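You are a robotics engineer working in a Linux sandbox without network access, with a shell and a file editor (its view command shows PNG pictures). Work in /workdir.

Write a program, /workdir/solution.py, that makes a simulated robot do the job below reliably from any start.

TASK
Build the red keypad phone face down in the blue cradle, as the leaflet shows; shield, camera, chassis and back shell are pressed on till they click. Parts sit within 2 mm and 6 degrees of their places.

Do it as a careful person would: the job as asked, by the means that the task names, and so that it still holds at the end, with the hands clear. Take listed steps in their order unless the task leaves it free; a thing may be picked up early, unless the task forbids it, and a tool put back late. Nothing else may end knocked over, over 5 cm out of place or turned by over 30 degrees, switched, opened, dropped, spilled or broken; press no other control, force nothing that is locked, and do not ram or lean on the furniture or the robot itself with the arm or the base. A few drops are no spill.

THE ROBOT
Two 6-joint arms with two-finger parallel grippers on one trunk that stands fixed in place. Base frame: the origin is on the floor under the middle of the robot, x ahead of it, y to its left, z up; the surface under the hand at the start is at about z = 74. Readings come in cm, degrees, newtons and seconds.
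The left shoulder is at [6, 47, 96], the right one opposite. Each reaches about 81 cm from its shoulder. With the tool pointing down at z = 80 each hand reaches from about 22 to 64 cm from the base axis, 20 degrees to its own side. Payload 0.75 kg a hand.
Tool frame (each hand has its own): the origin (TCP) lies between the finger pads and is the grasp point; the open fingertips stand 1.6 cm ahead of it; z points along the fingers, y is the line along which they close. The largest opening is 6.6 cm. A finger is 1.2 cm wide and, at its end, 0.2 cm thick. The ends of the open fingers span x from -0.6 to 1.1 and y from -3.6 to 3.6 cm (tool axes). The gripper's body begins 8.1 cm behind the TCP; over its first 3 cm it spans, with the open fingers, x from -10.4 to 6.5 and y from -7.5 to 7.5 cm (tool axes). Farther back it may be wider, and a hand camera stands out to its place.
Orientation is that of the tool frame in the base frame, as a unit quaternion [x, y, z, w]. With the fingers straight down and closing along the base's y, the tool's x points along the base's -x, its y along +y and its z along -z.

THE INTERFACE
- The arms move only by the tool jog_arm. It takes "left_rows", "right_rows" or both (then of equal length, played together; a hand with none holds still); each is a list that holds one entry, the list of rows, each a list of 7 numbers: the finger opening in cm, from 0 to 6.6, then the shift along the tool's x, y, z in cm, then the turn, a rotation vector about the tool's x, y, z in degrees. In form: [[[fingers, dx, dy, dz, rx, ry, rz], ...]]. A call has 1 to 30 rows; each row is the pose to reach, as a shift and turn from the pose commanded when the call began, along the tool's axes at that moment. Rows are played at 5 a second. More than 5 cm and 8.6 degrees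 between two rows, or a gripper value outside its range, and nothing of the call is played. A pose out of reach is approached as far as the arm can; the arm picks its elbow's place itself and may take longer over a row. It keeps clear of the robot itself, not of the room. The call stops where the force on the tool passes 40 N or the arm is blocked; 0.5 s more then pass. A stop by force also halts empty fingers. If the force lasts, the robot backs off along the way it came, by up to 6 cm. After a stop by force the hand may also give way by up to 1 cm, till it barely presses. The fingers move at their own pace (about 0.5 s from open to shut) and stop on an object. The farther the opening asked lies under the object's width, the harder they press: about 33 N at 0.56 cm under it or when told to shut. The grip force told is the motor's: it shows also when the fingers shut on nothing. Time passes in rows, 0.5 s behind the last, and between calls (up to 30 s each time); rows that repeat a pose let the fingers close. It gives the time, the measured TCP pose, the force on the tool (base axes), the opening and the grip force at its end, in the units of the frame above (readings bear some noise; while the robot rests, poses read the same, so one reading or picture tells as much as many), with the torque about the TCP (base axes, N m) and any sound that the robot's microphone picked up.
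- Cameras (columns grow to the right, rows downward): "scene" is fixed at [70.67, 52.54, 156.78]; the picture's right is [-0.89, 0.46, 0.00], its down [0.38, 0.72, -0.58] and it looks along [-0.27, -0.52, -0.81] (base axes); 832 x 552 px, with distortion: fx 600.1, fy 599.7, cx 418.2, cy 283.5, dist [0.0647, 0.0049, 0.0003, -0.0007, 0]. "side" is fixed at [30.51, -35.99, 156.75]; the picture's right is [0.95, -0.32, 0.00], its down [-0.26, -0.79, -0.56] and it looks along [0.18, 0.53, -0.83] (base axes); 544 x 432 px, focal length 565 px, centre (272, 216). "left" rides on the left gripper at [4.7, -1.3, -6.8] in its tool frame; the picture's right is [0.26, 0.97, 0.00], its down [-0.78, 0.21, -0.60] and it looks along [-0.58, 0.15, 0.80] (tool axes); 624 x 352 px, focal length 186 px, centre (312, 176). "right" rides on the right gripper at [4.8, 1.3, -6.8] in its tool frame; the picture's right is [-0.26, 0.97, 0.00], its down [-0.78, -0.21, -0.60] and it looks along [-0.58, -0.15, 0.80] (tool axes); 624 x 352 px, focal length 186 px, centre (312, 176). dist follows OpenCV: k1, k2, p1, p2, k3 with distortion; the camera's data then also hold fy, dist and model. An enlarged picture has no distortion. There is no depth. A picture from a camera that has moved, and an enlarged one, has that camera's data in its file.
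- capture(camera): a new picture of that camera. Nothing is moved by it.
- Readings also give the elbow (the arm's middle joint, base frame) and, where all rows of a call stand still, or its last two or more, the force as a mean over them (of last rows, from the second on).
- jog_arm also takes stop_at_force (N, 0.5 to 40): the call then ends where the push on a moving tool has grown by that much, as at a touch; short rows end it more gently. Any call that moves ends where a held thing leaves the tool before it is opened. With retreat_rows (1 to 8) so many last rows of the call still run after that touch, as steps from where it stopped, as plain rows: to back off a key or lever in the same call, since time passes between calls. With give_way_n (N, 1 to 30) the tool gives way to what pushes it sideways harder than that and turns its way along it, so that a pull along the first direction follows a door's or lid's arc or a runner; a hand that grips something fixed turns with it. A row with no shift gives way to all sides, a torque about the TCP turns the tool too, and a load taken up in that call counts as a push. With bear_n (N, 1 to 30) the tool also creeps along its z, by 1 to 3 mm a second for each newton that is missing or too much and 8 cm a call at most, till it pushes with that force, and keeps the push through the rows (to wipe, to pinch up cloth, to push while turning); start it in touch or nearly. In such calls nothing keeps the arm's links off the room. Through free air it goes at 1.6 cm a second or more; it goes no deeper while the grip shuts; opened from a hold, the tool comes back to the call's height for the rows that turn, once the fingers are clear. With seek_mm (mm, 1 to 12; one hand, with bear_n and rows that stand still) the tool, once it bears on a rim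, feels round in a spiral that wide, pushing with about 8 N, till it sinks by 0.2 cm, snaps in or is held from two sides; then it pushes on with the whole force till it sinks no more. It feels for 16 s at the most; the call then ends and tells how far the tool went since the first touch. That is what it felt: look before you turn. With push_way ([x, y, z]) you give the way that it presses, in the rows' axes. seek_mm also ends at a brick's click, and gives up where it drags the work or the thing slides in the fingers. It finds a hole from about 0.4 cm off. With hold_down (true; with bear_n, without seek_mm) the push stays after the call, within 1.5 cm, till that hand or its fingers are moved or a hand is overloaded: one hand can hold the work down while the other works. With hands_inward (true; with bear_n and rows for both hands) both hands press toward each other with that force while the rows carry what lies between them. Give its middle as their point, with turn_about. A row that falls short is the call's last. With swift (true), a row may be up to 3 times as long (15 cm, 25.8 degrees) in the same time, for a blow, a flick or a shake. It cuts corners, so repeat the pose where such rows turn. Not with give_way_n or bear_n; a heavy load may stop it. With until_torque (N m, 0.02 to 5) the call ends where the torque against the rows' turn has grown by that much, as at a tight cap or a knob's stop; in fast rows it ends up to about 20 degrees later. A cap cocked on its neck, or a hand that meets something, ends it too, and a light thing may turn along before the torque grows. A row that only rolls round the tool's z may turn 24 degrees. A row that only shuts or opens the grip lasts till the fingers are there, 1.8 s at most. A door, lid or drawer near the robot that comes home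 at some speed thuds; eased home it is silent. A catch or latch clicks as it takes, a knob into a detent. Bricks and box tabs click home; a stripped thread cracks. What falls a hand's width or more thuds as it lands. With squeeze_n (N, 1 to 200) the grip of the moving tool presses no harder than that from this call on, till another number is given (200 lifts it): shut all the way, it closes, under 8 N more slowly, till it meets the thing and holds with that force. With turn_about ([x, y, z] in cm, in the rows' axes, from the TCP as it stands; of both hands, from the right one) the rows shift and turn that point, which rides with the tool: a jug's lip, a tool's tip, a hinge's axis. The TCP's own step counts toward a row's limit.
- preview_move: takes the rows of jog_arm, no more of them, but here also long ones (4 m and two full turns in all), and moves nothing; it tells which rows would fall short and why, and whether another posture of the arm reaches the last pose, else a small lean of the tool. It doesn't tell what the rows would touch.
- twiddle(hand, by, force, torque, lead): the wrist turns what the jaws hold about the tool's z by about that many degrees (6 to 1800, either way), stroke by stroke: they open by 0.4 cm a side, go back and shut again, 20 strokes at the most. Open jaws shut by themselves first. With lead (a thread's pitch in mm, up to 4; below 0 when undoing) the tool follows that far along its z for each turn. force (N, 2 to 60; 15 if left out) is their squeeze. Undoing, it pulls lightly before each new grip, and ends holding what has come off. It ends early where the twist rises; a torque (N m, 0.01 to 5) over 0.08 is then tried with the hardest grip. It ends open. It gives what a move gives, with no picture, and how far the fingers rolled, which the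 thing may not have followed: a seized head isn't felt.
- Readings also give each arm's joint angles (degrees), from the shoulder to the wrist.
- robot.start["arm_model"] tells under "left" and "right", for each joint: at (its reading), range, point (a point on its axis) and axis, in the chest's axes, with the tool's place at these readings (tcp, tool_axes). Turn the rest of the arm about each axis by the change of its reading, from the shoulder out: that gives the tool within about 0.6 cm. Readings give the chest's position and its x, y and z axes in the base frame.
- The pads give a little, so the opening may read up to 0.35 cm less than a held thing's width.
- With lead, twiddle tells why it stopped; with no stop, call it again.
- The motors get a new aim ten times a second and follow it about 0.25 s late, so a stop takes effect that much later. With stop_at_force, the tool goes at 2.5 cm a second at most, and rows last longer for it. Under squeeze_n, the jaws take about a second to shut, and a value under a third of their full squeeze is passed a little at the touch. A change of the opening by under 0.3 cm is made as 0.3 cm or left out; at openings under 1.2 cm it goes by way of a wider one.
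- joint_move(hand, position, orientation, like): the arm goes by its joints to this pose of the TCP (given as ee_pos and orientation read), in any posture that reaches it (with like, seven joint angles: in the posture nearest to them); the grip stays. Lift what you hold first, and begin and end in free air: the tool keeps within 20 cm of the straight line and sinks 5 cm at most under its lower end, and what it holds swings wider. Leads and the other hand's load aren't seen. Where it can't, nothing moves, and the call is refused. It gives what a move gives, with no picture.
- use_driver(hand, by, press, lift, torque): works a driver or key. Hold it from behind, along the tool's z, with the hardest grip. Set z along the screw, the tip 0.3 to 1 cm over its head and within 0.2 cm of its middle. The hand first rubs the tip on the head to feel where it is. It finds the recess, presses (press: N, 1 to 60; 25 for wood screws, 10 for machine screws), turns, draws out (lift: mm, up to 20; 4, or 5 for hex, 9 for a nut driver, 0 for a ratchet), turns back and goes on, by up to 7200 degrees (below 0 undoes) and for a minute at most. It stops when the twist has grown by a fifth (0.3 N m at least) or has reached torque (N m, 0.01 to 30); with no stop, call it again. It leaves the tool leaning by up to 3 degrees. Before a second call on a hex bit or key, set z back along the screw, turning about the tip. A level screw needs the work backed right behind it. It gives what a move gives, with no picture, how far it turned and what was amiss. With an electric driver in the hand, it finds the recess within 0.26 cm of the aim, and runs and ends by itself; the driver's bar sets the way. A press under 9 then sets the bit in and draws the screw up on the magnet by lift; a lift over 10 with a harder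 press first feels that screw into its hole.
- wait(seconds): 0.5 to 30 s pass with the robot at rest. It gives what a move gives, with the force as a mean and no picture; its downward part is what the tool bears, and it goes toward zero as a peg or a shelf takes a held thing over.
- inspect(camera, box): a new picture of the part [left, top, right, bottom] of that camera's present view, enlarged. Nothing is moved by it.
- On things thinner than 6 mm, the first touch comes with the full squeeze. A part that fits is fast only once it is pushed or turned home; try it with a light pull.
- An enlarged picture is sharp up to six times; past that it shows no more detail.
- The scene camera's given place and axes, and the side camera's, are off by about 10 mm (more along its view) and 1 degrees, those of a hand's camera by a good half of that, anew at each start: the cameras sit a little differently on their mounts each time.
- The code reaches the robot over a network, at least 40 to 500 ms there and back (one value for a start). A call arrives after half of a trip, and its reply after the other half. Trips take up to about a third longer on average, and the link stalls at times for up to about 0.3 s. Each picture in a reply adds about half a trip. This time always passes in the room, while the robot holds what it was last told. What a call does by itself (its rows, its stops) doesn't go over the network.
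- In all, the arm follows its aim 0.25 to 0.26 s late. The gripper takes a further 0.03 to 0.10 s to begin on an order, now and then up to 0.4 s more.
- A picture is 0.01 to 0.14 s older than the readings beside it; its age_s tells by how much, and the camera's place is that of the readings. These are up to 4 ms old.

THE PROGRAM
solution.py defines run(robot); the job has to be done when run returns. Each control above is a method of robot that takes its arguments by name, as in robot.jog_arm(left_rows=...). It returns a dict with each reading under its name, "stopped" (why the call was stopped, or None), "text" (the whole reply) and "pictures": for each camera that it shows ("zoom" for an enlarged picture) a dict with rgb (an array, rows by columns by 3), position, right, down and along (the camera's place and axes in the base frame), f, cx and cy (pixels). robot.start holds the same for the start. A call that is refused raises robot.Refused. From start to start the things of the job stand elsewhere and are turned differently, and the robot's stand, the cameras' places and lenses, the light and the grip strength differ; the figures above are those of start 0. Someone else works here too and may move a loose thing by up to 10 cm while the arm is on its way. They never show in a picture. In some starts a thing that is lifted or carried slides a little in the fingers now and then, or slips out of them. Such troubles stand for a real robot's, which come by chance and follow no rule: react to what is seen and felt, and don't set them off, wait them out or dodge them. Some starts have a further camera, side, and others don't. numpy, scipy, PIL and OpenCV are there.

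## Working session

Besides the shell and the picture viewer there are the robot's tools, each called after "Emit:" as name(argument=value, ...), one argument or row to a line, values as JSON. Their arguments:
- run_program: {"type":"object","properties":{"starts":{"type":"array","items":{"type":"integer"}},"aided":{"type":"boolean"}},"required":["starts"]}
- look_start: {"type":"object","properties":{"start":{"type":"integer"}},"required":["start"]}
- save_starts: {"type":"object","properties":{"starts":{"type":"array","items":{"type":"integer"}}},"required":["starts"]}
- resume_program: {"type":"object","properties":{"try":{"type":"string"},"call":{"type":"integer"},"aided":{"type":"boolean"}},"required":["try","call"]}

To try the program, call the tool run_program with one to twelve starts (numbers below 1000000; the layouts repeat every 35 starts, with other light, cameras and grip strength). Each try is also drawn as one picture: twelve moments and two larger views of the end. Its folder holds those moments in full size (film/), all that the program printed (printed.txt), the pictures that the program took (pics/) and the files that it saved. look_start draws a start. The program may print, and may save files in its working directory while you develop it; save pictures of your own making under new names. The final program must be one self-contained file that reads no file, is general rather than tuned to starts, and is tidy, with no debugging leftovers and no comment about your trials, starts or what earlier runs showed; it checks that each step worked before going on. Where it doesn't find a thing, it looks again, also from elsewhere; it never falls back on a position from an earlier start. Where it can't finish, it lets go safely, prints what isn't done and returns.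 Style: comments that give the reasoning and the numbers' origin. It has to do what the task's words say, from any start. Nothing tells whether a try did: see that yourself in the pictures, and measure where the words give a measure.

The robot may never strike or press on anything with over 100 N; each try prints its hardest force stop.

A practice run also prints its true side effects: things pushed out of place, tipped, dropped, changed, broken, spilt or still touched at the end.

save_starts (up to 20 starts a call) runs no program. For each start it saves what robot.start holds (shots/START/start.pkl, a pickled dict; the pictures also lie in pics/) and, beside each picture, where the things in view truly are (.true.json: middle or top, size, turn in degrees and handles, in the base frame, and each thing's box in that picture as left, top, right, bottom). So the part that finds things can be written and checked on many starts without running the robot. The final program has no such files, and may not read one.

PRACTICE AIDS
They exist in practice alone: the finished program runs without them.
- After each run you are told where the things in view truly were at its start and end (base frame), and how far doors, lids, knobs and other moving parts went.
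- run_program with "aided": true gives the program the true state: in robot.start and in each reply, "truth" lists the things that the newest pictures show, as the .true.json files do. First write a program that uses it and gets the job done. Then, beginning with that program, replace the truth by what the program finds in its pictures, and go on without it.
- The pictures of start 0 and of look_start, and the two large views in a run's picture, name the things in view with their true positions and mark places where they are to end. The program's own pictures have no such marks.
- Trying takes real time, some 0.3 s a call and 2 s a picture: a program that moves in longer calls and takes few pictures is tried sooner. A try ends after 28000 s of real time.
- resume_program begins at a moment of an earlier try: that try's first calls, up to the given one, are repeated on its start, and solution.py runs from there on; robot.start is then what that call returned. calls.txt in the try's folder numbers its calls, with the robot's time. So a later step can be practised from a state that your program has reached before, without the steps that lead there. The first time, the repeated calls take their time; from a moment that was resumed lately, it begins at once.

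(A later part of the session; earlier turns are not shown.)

```bash
cd /workdir; cat src/g_plan.py
```

```text
from f_scene import *

# ---------------------------------------------------------------- planning
# Each choice gets a cost: about 1 for a mild drawback, infinite where it can't be done.

DOWN = spin(1, 180)  # the tool pointing down and closing along y
SPARE = 0.36  # the least opening beyond a part's width: the gripper makes no change under 0.3 cm
TIP_CORNERS = np.array([[-0.19, 0, 1.6], [0.82, 0, 1.6]])


def above(T, height):
    return shift(0, 0, height) @ T


def leaning(way, pitch):
    """The tool with its closing line level, turned to a heading and with its tips swung that way."""
    return spin(2, way) @ spin(1, -np.asarray(pitch)) @ DOWN


def grip_width(part, grasps):
    return np.ptp(grasps[..., :3, 1] @ part.body.corners.T, axis=-1)


def grasps_for(part, at):
    """Tool poses in the part's frame that pinch it as it lies at a pose, and how poor each hold is."""
    pad = lattice(np.arange(-0.4, 1, 0.06), [0], np.arange(0.03, 0.6, 0.06))
    pad = pad[(pad[:, 0] > -0.19 - 0.36 * pad[:, 2]) & (pad[:, 0] < 0.82 + 0.2 * pad[:, 2])] * [1, 1, -1] + [0, 0, 1.6]
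    grasps, costs = [], []
    for way in range(0, 360, 90 if part.period else 20):
        corners, up = carry(spin(2, -way), part.body.corners), (at @ spin(2, way))[2, :3]
        width = np.ptp(corners[:, 1])
        if width > OPEN - 0.8 or abs(up[1]) > 0.65:
            continue
        # The flat stretch of the side that a finger meets, and the part as seen along the closing line, with up up.
        side = corners[corners[:, 1] > width / 2 - 0.05]
        level = spin(1, np.degrees(np.arctan2(up[0], up[2])))
        outline = carry(inverse(level), side)
        low, high = outline.min(0), outline.max(0)
        half = max((high[0] - low[0]) / 2 - 0.3, 0.12)
        bites = [bite for bite in (0.17, 0.22, 0.28, 0.35, 0.45, 0.6, 0.8) if bite < high[2] - low[2] + 0.05]
        pitch, bite, along = lattice(np.arange(-42, 43, 4), bites, np.linspace(-half, half, 2 * int(half / 0.9) + 3)).T
        tools = leaning(0, pitch)
        tools[:, 2, 3] = high[2] - bite - carry(tools, TIP_CORNERS)[..., 2].min(1)
        pads = carry(tools, pad)
        low_enough = pads[..., 2] < high[2]
        tools[:, 0, 3] = (low[0] + high[0]) / 2 + along - np.sum(pads[..., 0] * low_enough, 1) / low_enough.sum(1)
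        tools = level @ tools
        pads = carry(tools, pad)[..., ::2]
        touch = np.all((pads > side.min(0)[::2]) & (pads < side.max(0)[::2]), -1)
        area = touch.sum(1) * 0.06 ** 2
        lever = np.sum(pads[..., 0] * touch, 1) / np.maximum(touch.sum(1), 1)
        cost = 1.5 * np.log(0.2 / np.clip(area, 1e-3, 0.2)) + (lever / min(4, part.size[0] / 1.5)) ** 2 + (up[1] / 0.3) ** 2
        grasps.append((spin(2, way) @ tools)[area > 0.03])
        costs.append(cost[area > 0.03])
    return (np.concatenate(grasps), np.concatenate(costs)) if grasps else (np.zeros((0, 4, 4)), np.zeros(0))


def some_of(costs, count):
    """Indices of a varied choice among the possible ones, cheap ones more often."""
    order = np.argsort(costs + 1.5 * DICE.gumbel(size=len(costs)))[:count]
    return order[np.isfinite(costs[order])]


class Planner:
    """Weighs the ways to handle one part among the things that lie around it."""

    def __init__(self, scene, part):
        self.scene, self.part = scene, part
        things = scene.things(part)
        self.tight, self.roomy, self.wide = (Relief(things, margin) for margin in (0.05, 0.25, 1.2))

    def posture(self, arm, tools, least=1.2):
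        """Cost of the arm's posture and of the camera's slant; the gripper's body must be clear."""
        room = np.minimum(arm.room(tools), arm.room(above(tools, 3)))
        slant = angle(tools[..., :3, :3] @ (TIP - arm.mount[:3, 3]), -UP)
        costs = np.where((room > least) & (tilt(tools) > 130), (np.maximum(10 - room, 0) / 6) ** 2
                         + (slant / 50) ** 2 + ((180 - tilt(tools)) / 60) ** 2, np.inf)
        able = np.isfinite(costs)
        if able.any():
            clear = -self.wide.depth(tools[able], BODY_POINTS)
            costs[able] += np.where(clear > 0.3, (np.maximum(1.8 - clear, 0) / 1.2) ** 2, np.inf)
        return costs

    def overlap(self, relief, tools, widths, spare=SPARE):
        """How much too low the fingers are for closing or opening at these poses."""
        depths, widths = np.zeros(len(tools)), np.round(widths, 1)
        for width in np.unique(widths):
            depths[widths == width] = relief.depth(tools[widths == width], finger_points(width, width + spare))
        return depths

    def handling(self, arm, places, grasps, picking, least=1.2):
        """Cost of picking the part up at poses, or of putting it down there."""
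        tools = places @ grasps
        costs = self.posture(arm, tools, least)
        able = np.isfinite(costs)
        tools, widths = tools[able], np.broadcast_to(grip_width(self.part, grasps), able.shape)[able]
        low = self.overlap(self.tight, tools, widths)
        if picking:
            cramped = self.overlap(self.roomy, tools, widths) > 0
            costs[able] += np.where(low < -0.03, cramped + (np.maximum(low + 0.1, 0) / 0.08) ** 2, np.inf)
        else:
            # The fingers may stop on a pocket's wall, as long as the part is already well inside it.
            costs[able] += np.where(low < 0.13, (np.maximum(low + 0.03, 0) / 0.09) ** 2, np.inf)
        return costs

    def seating(self, arm, grasps, least=1.2):
        """For each grasp: the cost of setting the part in its place, and the best way to offer it."""
        offers, costs = self.part.offers()
        costs = costs[:, None] + self.handling(arm, self.part.goal() @ offers[:, None], grasps, False, least)
        return costs.min(0), offers[costs.argmin(0)]

    def spots(self, count):
        """Free places on the mats and the empty stands where the part would lie flat and firmly."""
        part, tries = self.part, 1500
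        places = shift(DICE.uniform(-9, 11, tries), DICE.uniform(7, 24, tries) * DICE.choice(SIDES, tries), 0)
        places = places @ spin(2, DICE.uniform(-180, 180, tries))
        bench = Relief([self.scene.bench])
        places, margin = map(np.concatenate, zip(*(bench.rest(part, some, 0.03) for some in np.split(places, 10))))
        places = places[(margin > 0.2 * part.size[:2].min()) & (places[:, 2, 3] < STAND + 0.01)]
        places = places[(self.wide if part.size[0] < 3 else self.roomy).depth(places, part.points) < 0.01]
        return places[:count]

    def turnings(self, grasps):
        """For each grasp: the attitude in which the part is best let go, and the quarter turns that it will then
        still lack to be upright. From 23 degrees askew a small part falls flat by itself."""
        pitches = np.arange(-42, 43, 2)[:, None]
        attitudes = leaning(0, pitches) @ inverse(grasps)
        up = attitudes[..., 2, :3]
        askew = np.degrees(np.arccos(np.clip(np.abs(up).max(-1), 0, 1)))
        lacking = np.where(np.abs(up).argmax(-1) == 2, 1 - np.sign(up[..., 2]), 1)
        costs = 8 * lacking + (askew / 14 * max(1, self.part.size[0] / 3)) ** 2 + 20 * (askew > 23) + (np.minimum(pitches + 34, 0) / 14) ** 2
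        best = costs.argmin(0), np.arange(len(grasps))
        attitudes = pose(attitudes[best][:, :3, :3])
        attitudes = spin(2, -heading(attitudes)) @ attitudes
        middles, lowest = carry(attitudes, self.part.middle), carry(attitudes, self.part.corners)[..., 2].min(1)
        return shift(-middles[:, 0], -middles[:, 1], -lowest) @ attitudes, lacking[best], costs[best]

    def detour(self, arms, choices):
        """The best way to lay the part down for a fresh hold, for a part that is askew or out of one arm's reach.
        choices holds (arm, grasps, costs); the answer is (cost, arm, grasp, place)."""
        grasps, holds = grasps_for(self.part, np.eye(4))
        finishes = []
        for arm in arms:
            few = some_of(holds, 6000 // len(self.part.offers()[0]))
            costs = holds[few] + self.seating(arm, grasps[few])[0]
            chosen = some_of(costs, 60)
            finishes.append((arm, grasps[few][chosen], costs[chosen]))
        best = (np.inf, None, None, None)
        for attempt in range(8):
            spots = self.spots(70)[:, None]
            onward = np.min([np.min(costs + self.handling(arm, spots, last, True), 1, initial=np.inf)
                             for arm, last, costs in finishes], 0)
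            for arm, first, costs in choices:
                attitudes, lacking, turning = self.turnings(first)
                chosen = some_of(costs + turning, 50)
                places, first = spots @ attitudes[chosen], first[chosen]
                # A part that stays on its side is next taken with the hand leaning the other way.
                mirrored = nudged(places @ first, np.r_[0, 0, 0, 0, 0, 180], places[..., :3, 3])
                again = np.min([self.posture(other, mirrored) for other in arms], 0) if lacking[chosen].any() else 0
                totals = (costs + turning)[chosen] + self.handling(arm, places, first, False)
                totals = totals + np.where(lacking[chosen] > 0, again, np.minimum(onward[:, None], 40))
                if totals.size and totals.min() < best[0]:
                    at = np.unravel_index(totals.argmin(), totals.shape)
                    best = (totals[at], arm, first[at[1]], places[at])
            if attempt and best[0] < 30:
                break
        return best

    def first_hold(self, arms, shunned, bearable):
        """The arm and the grasp with which to pick the part up. shunned holds tool poses that have failed;
        a direct way to the part's place is taken if its cost is bearable."""
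        part = self.part
        grasps, holds = grasps_for(part, part.pose)
        for tool in shunned:
            off = difference(part.pose @ grasps, tool)
            holds = holds + 3 * np.exp(-length(off[:, :3]) - length(off[:, 3:]) / 20)
        choices, best = [], (np.inf, None, None)
        for arm in arms:
            costs = holds + self.handling(arm, part.pose, grasps, True)
            chosen = some_of(costs, 6000 // len(part.offers()[0]))
            if len(chosen):
                choices.append((arm, grasps[chosen], costs[chosen]))
                totals = costs[chosen] + self.seating(arm, grasps[chosen])[0]
                best = min(best, (totals.min(), arm, grasps[chosen][totals.argmin()]), key=lambda entry: entry[0])
        if best[0] > bearable and choices:
            best = min(best, self.detour(arms, choices)[:3], key=lambda entry: entry[0])
        if not np.isfinite(best[0]):
            raise Trouble(f"no hand can take hold of the {part.name} where it lies")
        return best[1:]

    def push(self, arms, point):
        """The arm and the tool pose for pressing on a point with the lowest edge of the shut fingertips."""
        way, pitch = lattice(np.arange(0, 360, 10), np.arange(-40, 41, 4)).T
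        edges = TIP_CORNERS.mean(0) + np.clip(pitch / 8, -1, 1)[:, None] * np.diff(TIP_CORNERS, axis=0) / 2
        tools = pose(place=point) @ leaning(way, pitch) @ pose(place=-edges)
        cramped = self.roomy.depth(tools, finger_points(0)) > -0.1
        costs = np.array([self.posture(arm, tools) + (pitch / 20) ** 2 + 5 * cramped for arm in arms])
        which, best = np.unravel_index(costs.argmin(), costs.shape)
        if not np.isfinite(costs[which, best]):
            raise Trouble(f"no hand can press on the {self.part.name}")
        return arms[which], tools[best], edges[best]

    def viewpoint(self, arm, point, distance, whim):
        """A tool pose from which a point shows clear of the fingers, nearly from above; and its cost."""
        aim = carry(arm.mount, distance * unit([0, -0.35, 1]))
        tools = pose(place=point) @ leaning(*lattice(np.arange(0, 360, 15), np.arange(-40, 41, 10)).T) @ pose(place=-aim)
        slant = angle(tools[:, :3, :3] @ (aim - arm.mount[:3, 3]), -UP)
        clear = self.wide.depth(tools, np.vstack([BODY_POINTS, finger_points(OPEN)[::5]])) < -3
        costs = ((slant - 18) / 15) ** 2 + length(arm.joints_for(tools) - arm.joints) / 100 + whim * DICE.random(len(tools))
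        costs = np.where(clear & (arm.room(tools) > 5), costs, np.inf)
        return costs.min(), tools[costs.argmin()]
```

```bash
cd /workdir; cat src/h_job.py src/dev.py src/sheet.py solution.py
```

```text
from g_plan import *

# ------------------------------------------------------------------ the job

HOVER = 3.0  # height from which a part or its place is first looked at closely
SQUEEZE = 14  # N; the parts weigh a few grams, and the pads sink in under a hard grip


class Builder:
    def __init__(self, robot):
        self.robot, self.scene = robot, Scene()
        self.arms = [Arm(robot, hand) for hand in ("left", "right")]
        self.active = None
        self.fitted, self.clicked = set(), set()

    # ---- getting about

    @staticmethod
    def parking(arm):
        """A pose of the base frame, high and near the shoulder, that leaves the bench to the other arm."""
        return pose(place=arm.linkage.shoulder + [19, -5 * arm.side, 6]) @ DOWN

    def travel(self, arm, joints):
        """Go by the joints, lifted just enough to clear everything, so that a part that slips has a short fall."""
        if self.active not in (None, arm):
            self.park()
        self.active = arm
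        path = np.linspace(arm.joints, joints, 25)
        tools = arm.tool_at(path)
        points = [BODY_POINTS, finger_points(arm.gap, arm.opening)[::4]]
        if arm.held:
            points.append(carry(arm.held.grip, arm.held.feet[::3]))
        lift = Relief(self.scene.things(), 1.2).depth(tools, np.vstack(points)) + 2
        # Rise and sink at 45 degrees at most between neighbouring points.
        lift = np.clip(np.max(lift - length(tools[:, None, :3, 3] - tools[:, :3, 3]), 1), 0, 25)
        up, down = above(tools[0], np.linspace(0, lift[0], 4)), above(tools[-1], np.linspace(lift[-1], 0, 4))
        path = arm.joints_for(np.vstack([up[1:], above(tools, lift), down[1:]]))
        return arm.follow(np.clip(path, *(arm.linkage.limits + [1, -1]).T), 1.8 if arm.held else 2.5)

    def park(self):
        arm, self.active = self.active, None
        self.travel(arm, arm.linkage.backward(self.parking(arm)))
        self.active = None

    def find_bench(self, arm):
        """Calibrate an arm's camera, and find the bench from high above with it."""
        arm.base = shift(48, 4, 74)  # the middle of the stretch of table that both arms reach
        for attempt, (x, y, way) in enumerate(((33, 12, 0), (36, 18, -15), (30, 6, 15))):
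            arm.jump(shift(x, y * arm.side, 103) @ leaning(180 + way * arm.side, -36))
            self.active = arm
            if arm.mount is arm.read_mount and calibrate_mount(arm) < 0.7:
                arm.mount = arm.read_mount
            elif self.scene.look(arm):
                return
        raise Trouble(f"the {arm.hand} camera does not find the cradle")

    # ---- finding parts

    def view(self, point, distance=17, whim=0.0):
        """Look at a point of the scene with whichever arm suits; gives the arm and its whole view."""
        planner = Planner(self.scene, None)
        ready = [arm for arm in self.arms if arm.fixes]
        offers = [(*planner.viewpoint(arm, point, distance, whim), arm) for arm in ready]
        cost, tool, arm = min(offers, key=lambda offer: offer[0] + 2 * (offer[2] is not self.active))
        if not np.isfinite(cost):
            return arm, None
        arm.opening = OPEN
        self.travel(arm, arm.joints_for(tool))
        return arm, self.scene.look(arm)

    def hunt(self, part):
        """Find a part: first where it was last, then all over the bench, and once more from other sides."""
        last = part.centre() * [1, 1, 0] + MAT * UP
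        stations = lattice([-15, -5, 6], np.arange(-24, 25, 12), [MAT])
        stations = stations[np.argsort(length(stations - last))]
        for number, point in enumerate([last, last, *stations, *stations]):
            arm, pictures = self.view(point, 17 if number != 1 else 14, 3 * (number == 1 or number > 16))
            if pictures and self.scene.find(arm, part, pictures[0]):
                return
        raise Trouble(f"the {part.name} is nowhere to be seen")

    def survey(self):
        """Find every part. Large ones come first, so that they aren't mistaken for small ones of their colour."""
        for arm in self.arms:
            arm.jump(self.parking(arm))
        for arm in self.arms[::-1]:
            if self.active:
                self.park()
            self.find_bench(arm)
            own = [part for part in self.scene.parts if part.pose[1, 3] * arm.side > 0]
            for part in sorted(own, key=lambda part: -part.size[0] * part.size[1]):
                self.hunt(part)

    # ---- handling

    def sees(self, part):
        return self.scene.shares.get(part, 1) > 0.5

    def check(self, arm, part, across=None):
        """A close look at a part; if it isn't quite where it should be, search around there. False if it has gone."""
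        before = part.pose, part.grip
        pictures = self.scene.look(arm, part.centre(), across or 2.2 + 0.6 * part.size[1])
        if pictures and self.scene.shares.get(part, 0) < 0.65:
            part.pose, part.grip = before
            self.scene.refind(arm, part, pictures)
        return bool(pictures) and self.sees(part)

    def sink(self, arm, tool, heights, within=0.04, touching=False):
        """Go down over a pose by fine moves. At the last height, go on till the fingertips are within so many cm."""
        for height in heights:
            if not arm.edge(TIP, carry(tool, TIP) + height * UP, touching and height <= 0):
                return False
        for _ in range(3):
            miss = carry(tool, TIP) + heights[-1] * UP - carry(arm.tool, TIP)
            if touching or length(miss[:2]) < within and abs(miss[2]) < 1.5 * within + 0.3 * heights[-1]:
                break
            arm.edge(TIP, carry(tool, TIP) + heights[-1] * UP)
        return True

    def line_up(self, arm, tool, within):
        """Come down to 1.3 cm over a pose, again if need be, till the tool is turned as wanted within so many degrees."""
        for attempt in range(4):
            if attempt:
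                arm.straight(above(tool, 2.5))
            arm.straight(above(tool, 1.3))
            if length(difference(tool, arm.tool)[3:]) < within:
                return

    def pick(self, arm, part, grasp):
        """Take a part and lift it. False if it was not where the grasp was planned for, or isn't held."""
        planned, width = part.pose, float(grip_width(part, grasp))
        arm.opening = OPEN
        self.travel(arm, arm.joints_for(above(part.pose @ grasp, HOVER)))
        for stage in range(2):
            if not self.check(arm, part):
                part.known = False
                return False
            if length(carry(part.pose, part.body.corners) - carry(planned, part.body.corners)).max() > 0.25 + 0.02 * width:
                return False
            if stage == 0:
                planner, tool = Planner(self.scene, part), part.pose @ grasp
                spare = next((s for s in (1.1, 0.8, 0.55) if planner.overlap(planner.roomy, tool[None], [width], s) < 0), SPARE)
                arm.opening = min(width + spare, OPEN)
                self.line_up(arm, tool, 1.0)
        tool = part.pose @ grasp
        if self.sink(arm, tool, (0.6, 0.2, 0), 0.05):
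            arm.grip(0, squeeze_n=SQUEEZE)
        grip = inverse(arm.tool) @ part.pose
        if not width - 0.45 < arm.gap < width + 0.2:
            self.let_go(arm, part)
            return False
        # The fingers centre the part between them and square it to their faces.
        across = grip[:3, :3] @ grasp[:3, 1]
        squared = nudged(grip, np.r_[0, -carry(grip, part.body.middle)[1], 0, np.degrees(np.cross(across, [0, 1, 0]))], TIP)
        arm.held, part.grip, part.spread = part, squared, self.scene.LOOSE / 4
        arm.straight(above(arm.tool, 1.5))
        return self.holds(arm)

    def holds(self, arm, across=None):
        """Look at the held part, which updates its pose in the fingers. If it has gone, the hand is noted as empty."""
        part = arm.held
        arm.riders(arm.tool)
        if arm.gap > 0.25:
            self.check(arm, part, across)
            return True
        arm.held, part.grip, part.known = None, None, False
        return False

    def let_go(self, arm, part, opening=None):
        """Open a little and draw the hand up."""
        arm.riders(arm.tool)
        arm.grip(opening or arm.gap + 0.6, 2)
        arm.held, part.grip, part.spread = None, None, self.scene.LOOSE
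        arm.straight(above(arm.tool, 2.0), 0.5)

    def put(self, arm, part, place, precise):
        """Lower the held part to a pose and let it go; place gives the pose, which follows the latest look.
        False if the part has slipped so that the move must be planned anew."""
        planned = part.grip
        self.travel(arm, arm.joints_for(above(place() @ inverse(part.grip), HOVER)))
        for stage in range(3 if precise else 2):
            if not self.holds(arm, 3 + 0.6 * part.size[1]):
                return False
            slip = difference(part.grip, planned)
            if length(slip[:3]) > 0.3 or length(slip[3:]) > 6:
                return False
            planner, tool = Planner(self.scene, part), place() @ inverse(part.grip)
            tool = above(tool, np.clip(planner.overlap(planner.tight, tool[None], [arm.gap])[0], 0, 0.3))
            if stage == 0:
                self.line_up(arm, tool, 0.6 if precise and part.size[0] > 4 else 1.2)
            elif stage == 1 and precise:
                self.sink(arm, tool, (0.9, 0.65), 0.1)
        # What is left of the tool's turn can't be mended now, so aim the part's middle rather than the fingertips.
        tool = pose(arm.tool[:3, :3], carry(tool @ part.grip, part.middle) - arm.tool[:3, :3] @ carry(part.grip, part.middle))
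        self.sink(arm, tool, (0.45, 0.28) if precise else (0.6, 0.25), 0.035 if precise else 0.2)
        self.sink(arm, tool, (0.1, -0.02), touching=True)
        width = grip_width(part, inverse(part.grip))
        spare = next((s for s in (0.8, 0.55) if planner.overlap(planner.tight, tool[None], [width], s) < 0.02), SPARE)
        self.let_go(arm, part, max(width + spare, arm.gap + SPARE))
        arm.grip(min(width + 2.5, OPEN), 2)
        part.known = self.check(arm, part)
        return True

    def deliver(self, arm, part, bearable):
        """Put the held part in its place or, if this hold won't do for that, where it can be taken afresh."""
        for _ in range(5):
            planner, grasp = Planner(self.scene, part), inverse(part.grip)
            costs, offers = planner.seating(arm, grasp[None], 0.3)
            if costs[0] < bearable:
                done = self.put(arm, part, lambda: part.goal() @ offers[0], True)
            else:
                cost, _, _, spot = planner.detour(self.arms, [(arm, grasp[None], np.zeros(1))])
                if not np.isfinite(cost):
                    break
                done = self.put(arm, part, lambda: spot, False)
            if done or not arm.held:
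                return
        raise Trouble(f"the {part.name} can't be put down as it is held")

    # ---- fitting

    def seated(self, part):
        """Whether a part lies in its place; one that clicks may still stand high before it is pressed."""
        off = difference(part.pose, part.twin(part.goal(), part.pose))
        slack = 0.3 if part.clicks and part not in self.clicked else 0.12
        return bool(part.known and length(off[:2]) < 0.14 and abs(off[2]) < slack and length(off[3:]) < 4.5)

    def press(self, part):
        point = carry(part.pose, [0, 0, part.high[2]])
        arm, tool, edge = Planner(self.scene, part).push(self.arms, point)
        arm.opening = OPEN
        self.travel(arm, arm.joints_for(above(tool, HOVER)))
        self.check(arm, part)
        arm.opening = 0
        tool = pose(place=carry(part.pose, [0, 0, part.high[2]]) - point) @ tool
        self.line_up(arm, tool, 2)
        self.sink(arm, tool, (0.6, 0.2), 0.07)
        self.sink(arm, tool, (0,), touching=True)
        for force in (10, 18, 26):
            arm.grip(0, 10, bear_n=force, push_way=(-arm.tool[2, :3]).tolist())
            print('PRESS', part.name, force, carry(arm.tool, edge) - point, arm.reply["text"])
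            if "click" in arm.reply["text"]:
                self.clicked.add(part)
                break
        arm.command = arm.linkage.forward(arm.joints)
        arm.straight(above(arm.tool, 3))
        arm.grip(OPEN, 2)
        part.spread = self.scene.LOOSE
        self.check(arm, part)

    def fit(self, part):
        """Bring one part into its place, by as many holds as it takes."""
        shunned = []
        for attempt in range(12):
            if not part.known:
                self.hunt(part)
            if self.seated(part):
                if part.clicks:
                    self.press(part)
                self.fitted.add(part)
                return
            bearable = 9 + 4 * attempt
            arm, grasp = Planner(self.scene, part).first_hold(self.arms, shunned, bearable)
            tool = part.pose @ grasp
            if self.pick(arm, part, grasp):
                self.deliver(arm, part, bearable + 3)
            else:
                shunned.append(tool)
        raise Trouble(f"the {part.name} does not go into its place")

    def build(self):
        self.survey()
        for part in self.scene.parts:
            self.fit(part)


def run(robot):
    builder = Builder(robot)
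    try:
        builder.build()
    except Trouble as trouble:
        print("Not done:", trouble)
    if builder.active:
        builder.park()
# dev wrapper: logging, overlays, snapshots, resume
import os
os.environ['OPENBLAS_NUM_THREADS']='1'; os.environ['OMP_NUM_THREADS']='1'
import sys,time,pickle,traceback,functools,json,glob,re
import h_job,f_scene,d_arm,g_plan
from h_job import *
cv2.setNumThreads(1)
np.set_printoptions(precision=2,suppress=True,linewidth=220)
NAMES={'front housing':'housing','display module':'display','rubber keypad':'keypad','earpiece capsule':'earpiece','blue microphone':'microphone','green main board':'board','processor shield':'shield','camera module':'camera','brass buzzer motor':'buzzer','grey chassis':'chassis','round loudspeaker':'loudspeaker','white torch lamp':'lamp','yellow battery':'battery','red back shell':'shell'}
class G: f=None; calls=0; t=0; n=0; B=None; depth=0; truth={}; stops=[]
def log(*a):
    if G.f: print(f'[{G.calls} {G.t:.0f}]'+' '*G.depth,*a,file=G.f,flush=True)
def fmt(T): return f'({T[0,3]:.2f} {T[1,3]:.2f} {T[2,3]:.2f} h{heading(T):.1f} t{tilt(T):.1f})'
class Proxy:
    def __init__(s,r): s._r=r; s.start=r.start; s.Refused=r.Refused
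    def __getattr__(s,n):
        f=getattr(s._r,n)
        def g(**k):
            r=f(**k); G.calls+=1; G.t=r.get('t',G.t)
            if r.get('stopped'): log('STOPPED',r['stopped']); G.stops.append(G.calls)
            extra=[l for l in r['text'].split('\n') if not re.match(r'(t:|left_|right_|chest|left joints|right joints|truth)',l)] if n not in('capture','inspect') else []
            if extra: log('TEXT',' | '.join(extra)[:400])
            for t in r.get('truth') or []:
                if isinstance(t,dict) and t.get('name') in NAMES: G.truth[NAMES[t['name']]]=t
            return r
        return g
def state(B):
    return dict(parts=[(p.pose,p.grip,p.spread,p.known) for p in B.scene.parts],active=B.active and B.active.hand,
        fitted=[p.name for p in B.fitted],clicked=[p.name for p in B.clicked],
        arms=[{**{k:v for k,v in vars(a).items() if k not in('robot','fingers','held','reply','whole')},'held':a.held and a.held.name} for a in B.arms])
def restore(B,st):
    P={p.name:p for p in B.scene.parts}
    for p,s in zip(B.scene.parts,st['parts']): p.pose,p.grip,p.spread,p.known=s
    for a,s in zip(B.arms,st['arms']): vars(a).update(s); a.held=P.get(s['held'])
    B.active=next((a for a in B.arms if a.hand==st['active']),None); B.fitted={P[n] for n in st['fitted']}; B.clicked={P[n] for n in st['clicked']}
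def overlay(S,arm,pic,tool):
    tool=tool@inverse(arm.tool)@arm.tool_at(pic.joints); things=S.things()+arm.riders(tool)
    E=Edges(pic,tool@arm.mount,things,range(len(things)),spacing=5); im=(255*(pic.rgb[...,::-1]/255.)**0.7).astype(np.uint8).copy()
    if len(E.thing):
        off,m=E.search(3); w=weigh(off,m,np.zeros(len(m)),1.2)[1]
        for p,x in zip(E.pixel,w): cv2.circle(im,tuple(int(16*v) for v in p),12,(0,255,0) if x>.5 else (255,0,255),-1,cv2.LINE_AA,4)
    return im
def pack(p):
    return dict(png=cv2.imencode('.jpg',p.rgb,[cv2.IMWRITE_JPEG_QUALITY,98,cv2.IMWRITE_JPEG_SAMPLING_FACTOR,cv2.IMWRITE_JPEG_SAMPLING_FACTOR_444])[1],f=p.f,centre=p.centre,read_pose=p.read_pose,joints=p.joints)
def unpack(d):
    T=d['read_pose']; p=Picture(dict(rgb=cv2.imdecode(d['png'],1),f=d['f'],cx=d['centre'][0]+.5,cy=d['centre'][1]+.5,right=T[:3,0],down=T[:3,1],along=T[:3,2],position=T[:3,3])); p.joints=d['joints']; return p
def wrap(cls,name,before=None,after=None,indent=True):
    f=getattr(cls,name)
    @functools.wraps(f)
    def g(*a,**k):
        c=before(*a,**k) if before else None; G.depth+=indent
        try: r=f(*a,**k)
        finally: G.depth-=indent
        if after: after(c,r,*a,**k)
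        return r
    setattr(cls,name,g)
def install():
    def fit_b(S,arm,pics,tool,doubt,*a): return state(G.B),arm.held and arm.held.grip
    def fit_a(c,r,S,arm,pics,tool,doubt,*a):
        G.n+=1; near=[p for p in S.parts if p in S.shares and length(p.centre()-r[:3,3])<7]
        log(f'fit#{G.n} {arm.hand[0]} agr{S.agreement:.2f} inn',difference(r,arm.tool),' '.join(f'{p.name[:5]}{S.shares[p]:.2f}' for p in near),*(('grip',difference(arm.held.grip,c[1])) if arm.held else ()))
        im=np.hstack([overlay(S,arm,p,r) for p in pics]); arm.riders(r)
        cv2.imwrite(f'look/{G.n:03}.jpg',cv2.putText(im,str(G.n),(4,16),0,.55,(0,255,255)),[cv2.IMWRITE_JPEG_QUALITY,88])
        pickle.dump(dict(state=c[0],hand=arm.hand,pics=[pack(p) for p in pics],tool=tool,doubt=doubt,out=r),open(f'look/{G.n:03}.pkl','wb'))
    wrap(Scene,'fit',fit_b,fit_a)
    def rest_a(c,r,bd,part,spot,relief):
        log('resting',part.name,spot,' '.join(f'{v:.2f}{fmt(T)}' for v,T,_ in r[:3]))
        G.n+=1; pickle.dump(dict(state=state(G.B),hand=G.B.active.hand,pics=[pack(bd.picture)],part=part.name,spot=spot),open(f'look/{G.n:03}r.pkl','wb'))
    wrap(Backdrop,'resting',None,rest_a)
    wrap(Scene,'find',None,lambda c,r,S,arm,p,w,*a: log('find',p.name,r,fmt(p.pose)))
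    wrap(Scene,'refind',lambda S,a,p,*x: log('refind',p.name))
    wrap(h_job,'calibrate_mount',None,lambda c,r,arm: log('mount',round(r,2),difference(arm.mount,arm.read_mount)))
    wrap(Builder,'hunt',lambda B,p: log('hunt',p.name))
    def pick_b(B,arm,p,g):
        t=p.pose@g; log('PICK',p.name,fmt(p.pose),arm.hand,f'lean{180-tilt(t):.0f} camlow{t[2,0]<0} room{float(arm.room(t)):.1f} tip',carry(g,TIP),f'z{carry(g,TIP_CORNERS)[:,2].min():.2f} w{grip_width(p,g):.2f}')
    wrap(Builder,'pick',pick_b,lambda c,r,B,arm,p,g: log('picked',r,'gap',arm.gap,*(('vs plan',difference(inverse(p.grip),g)) if arm.held else ())))
    def put_a(c,r,B,arm,p,place,precise): log('put done',r,p.known,fmt(p.pose),'off',difference(p.pose,p.twin(place(),p.pose)))
    wrap(Builder,'put',lambda B,arm,p,place,precise: log('PUT',p.name,fmt(place()),precise,f'room{float(arm.room(place()@inverse(p.grip))):.1f}'),put_a)
    wrap(Builder,'press',lambda B,p: log('PRESS',p.name),lambda c,r,B,p: log('pressed',p in B.clicked,'off',difference(p.pose,p.twin(p.goal(),p.pose))))
    wrap(Arm,'edge',lambda a,pt,goal,*x: goal-carry(a.tool,pt),lambda c,r,a,pt,goal,*x: log('edge want',c,'miss',carry(a.tool,pt)-goal,'F',a.reply[a.hand+'_ft_force']))
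    wrap(Arm,'straight',None,lambda c,r,a,T,*x,**k: log('straight miss',difference(a.tool,T),'band',a.band-BAND_MIDDLE))
    wrap(Arm,'grip',None,lambda c,r,a,o,*x,**k: log('grip',round(float(o),2),'gap',a.gap,'force',a.reply[a.hand+'_grasp_force']))
    def part_b(B,p):
        log('=====',p.name); pickle.dump(state(B),open(f'state_{G.calls}.pkl','wb'))
    wrap(Builder,'fit',part_b)
def main(robot,script,resume=None):
    os.makedirs('look',exist_ok=True); G.f=open('log.txt','w'); install(); t0=time.time()
    if resume: robot.start['arm_model']=robot.start.get('arm_model') or pickle.load(open('/workdir/shots/0/start.pkl','rb'))['arm_model']
    if resume and 'left' not in (robot.start.get('pictures') or {}): robot.start['pictures']=pickle.load(open('/workdir/shots/0/start.pkl','rb'))['pictures']
    B=G.B=Builder(Proxy(robot))
    if resume:
        restore(B,pickle.load(open(resume,'rb'))); G.calls=int(re.findall(r'state_(\d+)',resume)[0])
    try: script(B)
    except Exception: print(traceback.format_exc()[-900:]); log(traceback.format_exc())
    pickle.dump(state(B),open(f'state_{G.calls}.pkl','wb'))
    print(f'calls {G.calls} t {G.t:.0f} real {time.time()-t0:.0f} cpu {time.process_time():.0f} stops {G.stops} fitted {len(B.fitted)}')
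def layout_truth(s):
    T={}
    for f in glob.glob(f'/workdir/shots/{s%35}/pics/*.true.json'):
        for t in json.load(open(f))['things']:
            if t['name'] in NAMES: T[NAMES[t['name']]]=t
    h=T['housing']['centre']; o=np.array([min((46.5,51.5),key=lambda v:abs(v+6.5-h[0])),min((12,7,2,-3),key=lambda v:abs(v+10-h[1])),74])
    return T,o
def compare(B):
    T,o=layout_truth(int(re.findall(r'start(\d+)',os.getcwd())[0])); bad=[]
    for p in B.scene.parts:
        if p.name not in T: continue
        t=T[p.name]; d=p.centre()-(np.array(t['centre'])-o); dy=wrapped(heading(p.pose)-t['yaw']-90,p.period) if p.period else 0
        line=f"{p.name} {p.known} d{d} yaw{dy:.0f} tilt{tilt(p.pose):.0f}/{t['tilt']}"; log(line)
        if not p.known or length(d)>.2 or abs(tilt(p.pose)-t['tilt'])>4 or abs(dy)>3: bad.append(line)
    print('survey:',bad or 'ok')
import sys,cv2; sys.path.insert(0,'/workdir/src')
from plot import grid
import glob,numpy as np
d=glob.glob(f'/workdir/runs/{sys.argv[1]}')[0]; half=[a for a in sys.argv[2:] if a in('z','w')]
ims=[cv2.imread(f'{d}/look/{int(n):03}.jpg') for n in sys.argv[2:] if n not in('z','w')]
if half: ims=[cv2.putText(i[:,-624:].copy() if half[0]=='z' else i[:,:624].copy(),n,(4,40),0,.55,(0,255,255)) for i,n in zip(ims,[a for a in sys.argv[2:] if a not in half])]
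grid(ims,2 if half else 1,'/workdir/v/a.png')
import sys; sys.path.insert(0,'/workdir/src')
import dev
def script(B):
    try: B.survey()
    finally: dev.compare(B)
def run(robot): dev.main(robot,script)
```

```bash
cd /workdir; cat runs/014_start0/log.txt | cut -c1-220 | head -80; ls runs/014_start0 runs/014_start0/look
```

```text
[4 8]  grip 1.5 gap 1.44 force 0.0
[7 10]  grip 4.0 gap 3.95 force 0.0
[10 12]  grip 6.6 gap 6.55 force 0.1
[12 12] mount 0.85 [ 0.47  0.47  0.42 -0.17  0.41 -0.38]
[13 12] fit#1 r agr0.47 inn [ 7.55 -9.39  0.86  2.11  7.3   6.64] 
[13 12] hunt shell
[15 18]  fit#2 r agr0.42 inn [-3.8  -0.04 -1.36  0.17  0.23  3.65] 
[15 18]  fit#3 r agr0.45 inn [-3.84  0.28 -1.23 -1.13 -0.41  3.62] 
[17 22]  fit#4 r agr0.38 inn [-3.46 -1.12 -0.96  0.11  2.14  7.22] 
[17 22]  fit#5 r agr0.19 inn [ 7.67 -6.3   2.96  0.14  9.12 17.94] 
[19 27]  fit#6 r agr0.46 inn [-3.7   1.02 -1.97 -0.13  2.61  7.46] 
[20 27]   resting shell [  7.7  -17.47   1.09] 1.20(8.40 -17.49 1.10 h4.3 t0.0) 1.04(8.33 -17.33 1.10 h-171.1 t0.0) 0.95(8.40 -17.52 1.85 h7.1 t180.0)
[20 27]   fit#8 r agr0.41 inn [-0.01 -0.07  0.05 -0.01 -0.   -0.05] 
[20 27]  find shell False (6.50 -19.00 1.10 h0.0 t0.0)
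[22 31]  fit#9 r agr0.38 inn [ 1.33 -1.14  0.75 -1.97 -1.25 -0.92] 
[22 31]  fit#10 r agr0.17 inn [ 0.71 -1.94  0.52 -0.9   4.71 -6.97] 
[24 37]  fit#11 r agr0.46 inn [-0.14 -0.24  0.05 -2.56 -0.06 -0.82] 
[25 37]   resting shell [  3.52 -17.98   1.07] 0.19(5.99 -21.49 1.10 h-73.3 t0.0) 0.13(6.30 -14.74 1.10 h73.8 t0.0) -0.12(2.14 -18.87 7.66 h73.9 t92.8)
[25 37]  find shell False (6.50 -19.00 1.10 h0.0 t0.0)
[26 41]  TEXT right hand out of reach, approached as far as the arm can: row 5 (row 5: the arm would meet the robot's body; short by 2.7 cm and 5.0 degrees)
[27 41]  fit#13 r agr0.19 inn [ 0.02 -0.06 -0.04 -0.17  0.03 -0.13] 
[27 41]  fit#14 r agr0.41 inn [-1.41 -0.24 -0.41 -0.1  -1.22 -2.47] 
[29 45]  fit#15 r agr0.53 inn [ 0.31 -1.7  -0.49  0.47 -3.68 -3.78] 
[30 45]   resting shell [ 11.23 -17.32   1.09] 1085792239742.19(14.91 -19.69 11.69 h8.7 t43.0) 306603577138.59(11.08 -17.96 7.47 h104.6 t84.8) 0.57(6.45 -19.11 1.10 h-152.6 t0.0)
[30 45]   fit#17 r agr0.56 inn [-0.04 -0.07  0.04  0.09 -0.13 -0.09] 
[31 45]   resting shell [ 2.43 11.93  1.11] 0.01(11.27 13.35 1.10 h-82.4 t0.0) 0.00(8.29 17.87 1.10 h117.4 t0.0) -0.36(6.20 9.56 1.85 h0.0 t180.0)
[31 45]  find shell False (6.50 -19.00 1.10 h0.0 t0.0)
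[33 53]  fit#19 r agr0.01 inn [-0. -0.  0. -0.  0.  0.] 
[33 53]  fit#20 r agr0.00 inn [-1.5   0.29  6.02 13.6   2.46  3.03] 
[35 57]  fit#21 r agr0.27 inn [ 0.12  0.17  0.11  0.28 -0.06 -0.1 ] 
[35 57]  fit#22 r agr0.31 inn [ -0.1    3.04   3.76 -11.44  -5.38  -6.37] 
[37 61]  fit#23 r agr0.09 inn [-0.08  0.   -0.01  0.04  0.13  0.03] 
[37 61]  fit#24 r agr0.40 inn [-0.01  8.2   9.15 -7.7   2.14 -8.36] 
[39 65]  fit#25 r agr0.18 inn [ 0.1   0.09  0.02  0.09 -0.1   0.03] 
[39 65]  fit#26 r agr0.36 inn [ 0.88  0.32  1.52  3.33  4.35 -2.34] 
[41 70]  fit#27 r agr0.15 inn [ 0.12  0.13 -0.01 -0.04 -0.31 -0.12] 
[41 70]  fit#28 r agr0.20 inn [11.83  2.03 -4.04  9.41  6.55 15.96] 
[43 76]  fit#29 r agr0.33 inn [ 0.05 -0.09 -0.12 -0.26  0.   -0.06] 
[43 76]  fit#30 r agr0.46 inn [ 0.29 -0.31  0.41 -0.6   1.09 -2.18] 
[44 76]   resting shell [  6.99 -18.74   1.11] 3.19(6.91 -18.52 1.10 h6.7 t0.0) 3.13(6.89 -18.53 1.10 h-173.4 t0.0) 2.93(6.75 -18.53 1.10 h-173.6 t0.6)
[44 76]   fit#32 r agr0.45 inn [-0.06  0.01  0.02 -0.1   0.02  0.02] 
[45 76]   resting shell [8.48 9.92 1.1 ] 0.01(6.55 9.35 1.10 h-7.1 t0.0) 0.01(6.52 9.35 1.10 h172.8 t0.0) -0.19(5.09 9.52 1.85 h90.0 t180.0)
[45 76]  find shell False (6.50 -19.00 1.10 h0.0 t0.0)
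[47 82]  fit#34 r agr0.50 inn [ 0.08  0.16  0.1   0.37 -0.28  0.05] 
[48 82]   resting shell [  4.07 -18.2    1.05] 2597692355280.41(9.00 -19.86 6.58 h-175.2 t59.6) 68323667429.84(7.97 -18.59 6.49 h-4.8 t55.5) 0.55(8.42 -17.79 1.10 h9.4 t0.0)
[48 82]   fit#36 r agr0.53 inn [ 0.   -0.    0.01 -0.03 -0.1   0.05] 
[49 82]   resting shell [-0.07 12.57  0.44] 0.24(1.00 13.52 1.10 h-84.6 t0.0) 0.23(0.95 13.49 1.10 h96.0 t0.0) -0.02(0.12 15.08 2.99 h-84.9 t70.6)
[49 82]  find shell False (6.50 -19.00 1.10 h0.0 t0.0)
[51 88]  fit#38 r agr0.37 inn [ 0.04 -0.03 -0.14 -0.43  0.02 -0.04] 
[51 88]  fit#39 r agr0.14 inn [ -2.72  -0.04   6.51 -13.61 -12.49   0.45] 
[53 92]  fit#40 r agr0.36 inn [ 0.01  0.   -0.05 -0.08 -0.23  0.15] 
[53 92]  fit#41 r agr0.30 inn [-1.12 -0.52 -1.74  8.48 -5.61 -6.31] 
[55 97]  fit#42 r agr0.11 inn [-0.01 -0.01 -0.01 -0.05  0.02  0.01] 
[55 97]  fit#43 r agr0.62 inn [-3.11  1.82 -2.27 -0.05 -8.34 -7.85] 
[55 97]  find shell False (6.50 -19.00 1.10 h0.0 t0.0)
[57 102]  fit#44 r agr0.28 inn [ 0.   -0.1  -0.11 -0.25  0.08 -0.11] 
[57 102]  fit#45 r agr0.31 inn [ -1.15   2.3    1.28 -14.67  -7.43  -7.53] 
[59 107]  fit#46 r agr0.35 inn [ 0.01 -0.18 -0.16 -0.37  0.3  -0.28] 
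[59 107]  fit#47 r agr0.43 inn [ -1.6    1.38   2.56 -12.07  -4.23  -4.06] 
[60 112]  TEXT right hand out of reach, approached as far as the arm can: row 15 (row 15: the arm would meet the robot's body; short by 1.3 cm and 7.0 degrees)
[61 112]  fit#48 r agr0.31 inn [-0.    0.09  0.03  0.08  0.01 -0.  ] 
[61 112]  fit#49 r agr0.71 inn [ 0.37  2.18 -1.53 -1.51 -0.48 -4.21] 
[61 112]  find shell False (6.50 -19.00 1.10 h0.0 t0.0)
[61 112] housing False d[0. 0. 0.] yaw0 tilt0/0
[61 112] display False d[0.2  0.3  0.01] yaw0 tilt0/0
[61 112] keypad False d[ 0.    0.   -0.02] yaw0 tilt0/0
[61 112] earpiece False d[-3.7   5.55  0.7 ] yaw-6 tilt0/0
[61 112] microphone False d[ 0.8  -0.65  0.69] yaw11 tilt0/0
[61 112] board False d[0.01 0.   0.02] yaw0 tilt0/0
[61 112] shield False d[ 0.   -0.05 -0.02] yaw0 tilt0/0
[61 112] camera False d[-3.05  0.75  0.69] yaw22 tilt0/0
[61 112] buzzer False d[-4.4  -0.05  0.66] yaw0 tilt0/0
[61 112] chassis False d[ 0.    0.   -0.04] yaw0 tilt0/0
[61 112] loudspeaker False d[1.3  1.6  0.65] yaw0 tilt0/0
[61 112] lamp False d[ 0.6  -3.45  0.67] yaw0 tilt0/0
[61 112] battery False d[ 0.2   0.2  -0.04] yaw-4 tilt0/0
[61 112] shell False d[ 0.    0.   -0.02] yaw0 tilt0/0
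[61 112] Traceback (most recent call last):
  File "/workdir/src/dev.py", line 93, in main
    try: script(B)
runs/014_start0:
calls.txt
film
film.png
log.txt
look
pics
printed.txt
solution.py
state_61.pkl

runs/014_start0/look:
001.jpg
001.pkl
002.jpg
002.pkl
003.jpg
003.pkl
004.jpg
004.pkl
005.jpg
005.pkl
006.jpg
006.pkl
007r.pkl
008.jpg
008.pkl
009.jpg
009.pkl
010.jpg
010.pkl
011.jpg
011.pkl
012r.pkl
013.jpg
013.pkl
014.jpg
014.pkl
015.jpg
015.pkl
016r.pkl
017.jpg
017.pkl
018r.pkl
019.jpg
019.pkl
020.jpg
020.pkl
021.jpg
021.pkl
022.jpg
022.pkl
023.jpg
023.pkl
024.jpg
024.pkl
025.jpg
025.pkl
026.jpg
026.pkl
027.jpg
027.pkl
028.jpg
028.pkl
029.jpg
029.pkl
030.jpg
030.pkl
031r.pkl
032.jpg
032.pkl
033r.pkl
034.jpg
034.pkl
035r.pkl
036.jpg
036.pkl
037r.pkl
038.jpg
038.pkl
039.jpg
039.pkl
040.jpg
040.pkl
041.jpg
041.pkl
042.jpg
042.pkl
043.jpg
043.pkl
044.jpg
044.pkl
045.jpg
045.pkl
046.jpg
046.pkl
047.jpg
047.pkl
048.jpg
048.pkl
049.jpg
049.pkl
```

```bash
cd /workdir; python3 src/sheet.py 014_start0 1 2 3 6 43 49 w
```

```text
(no output)
```

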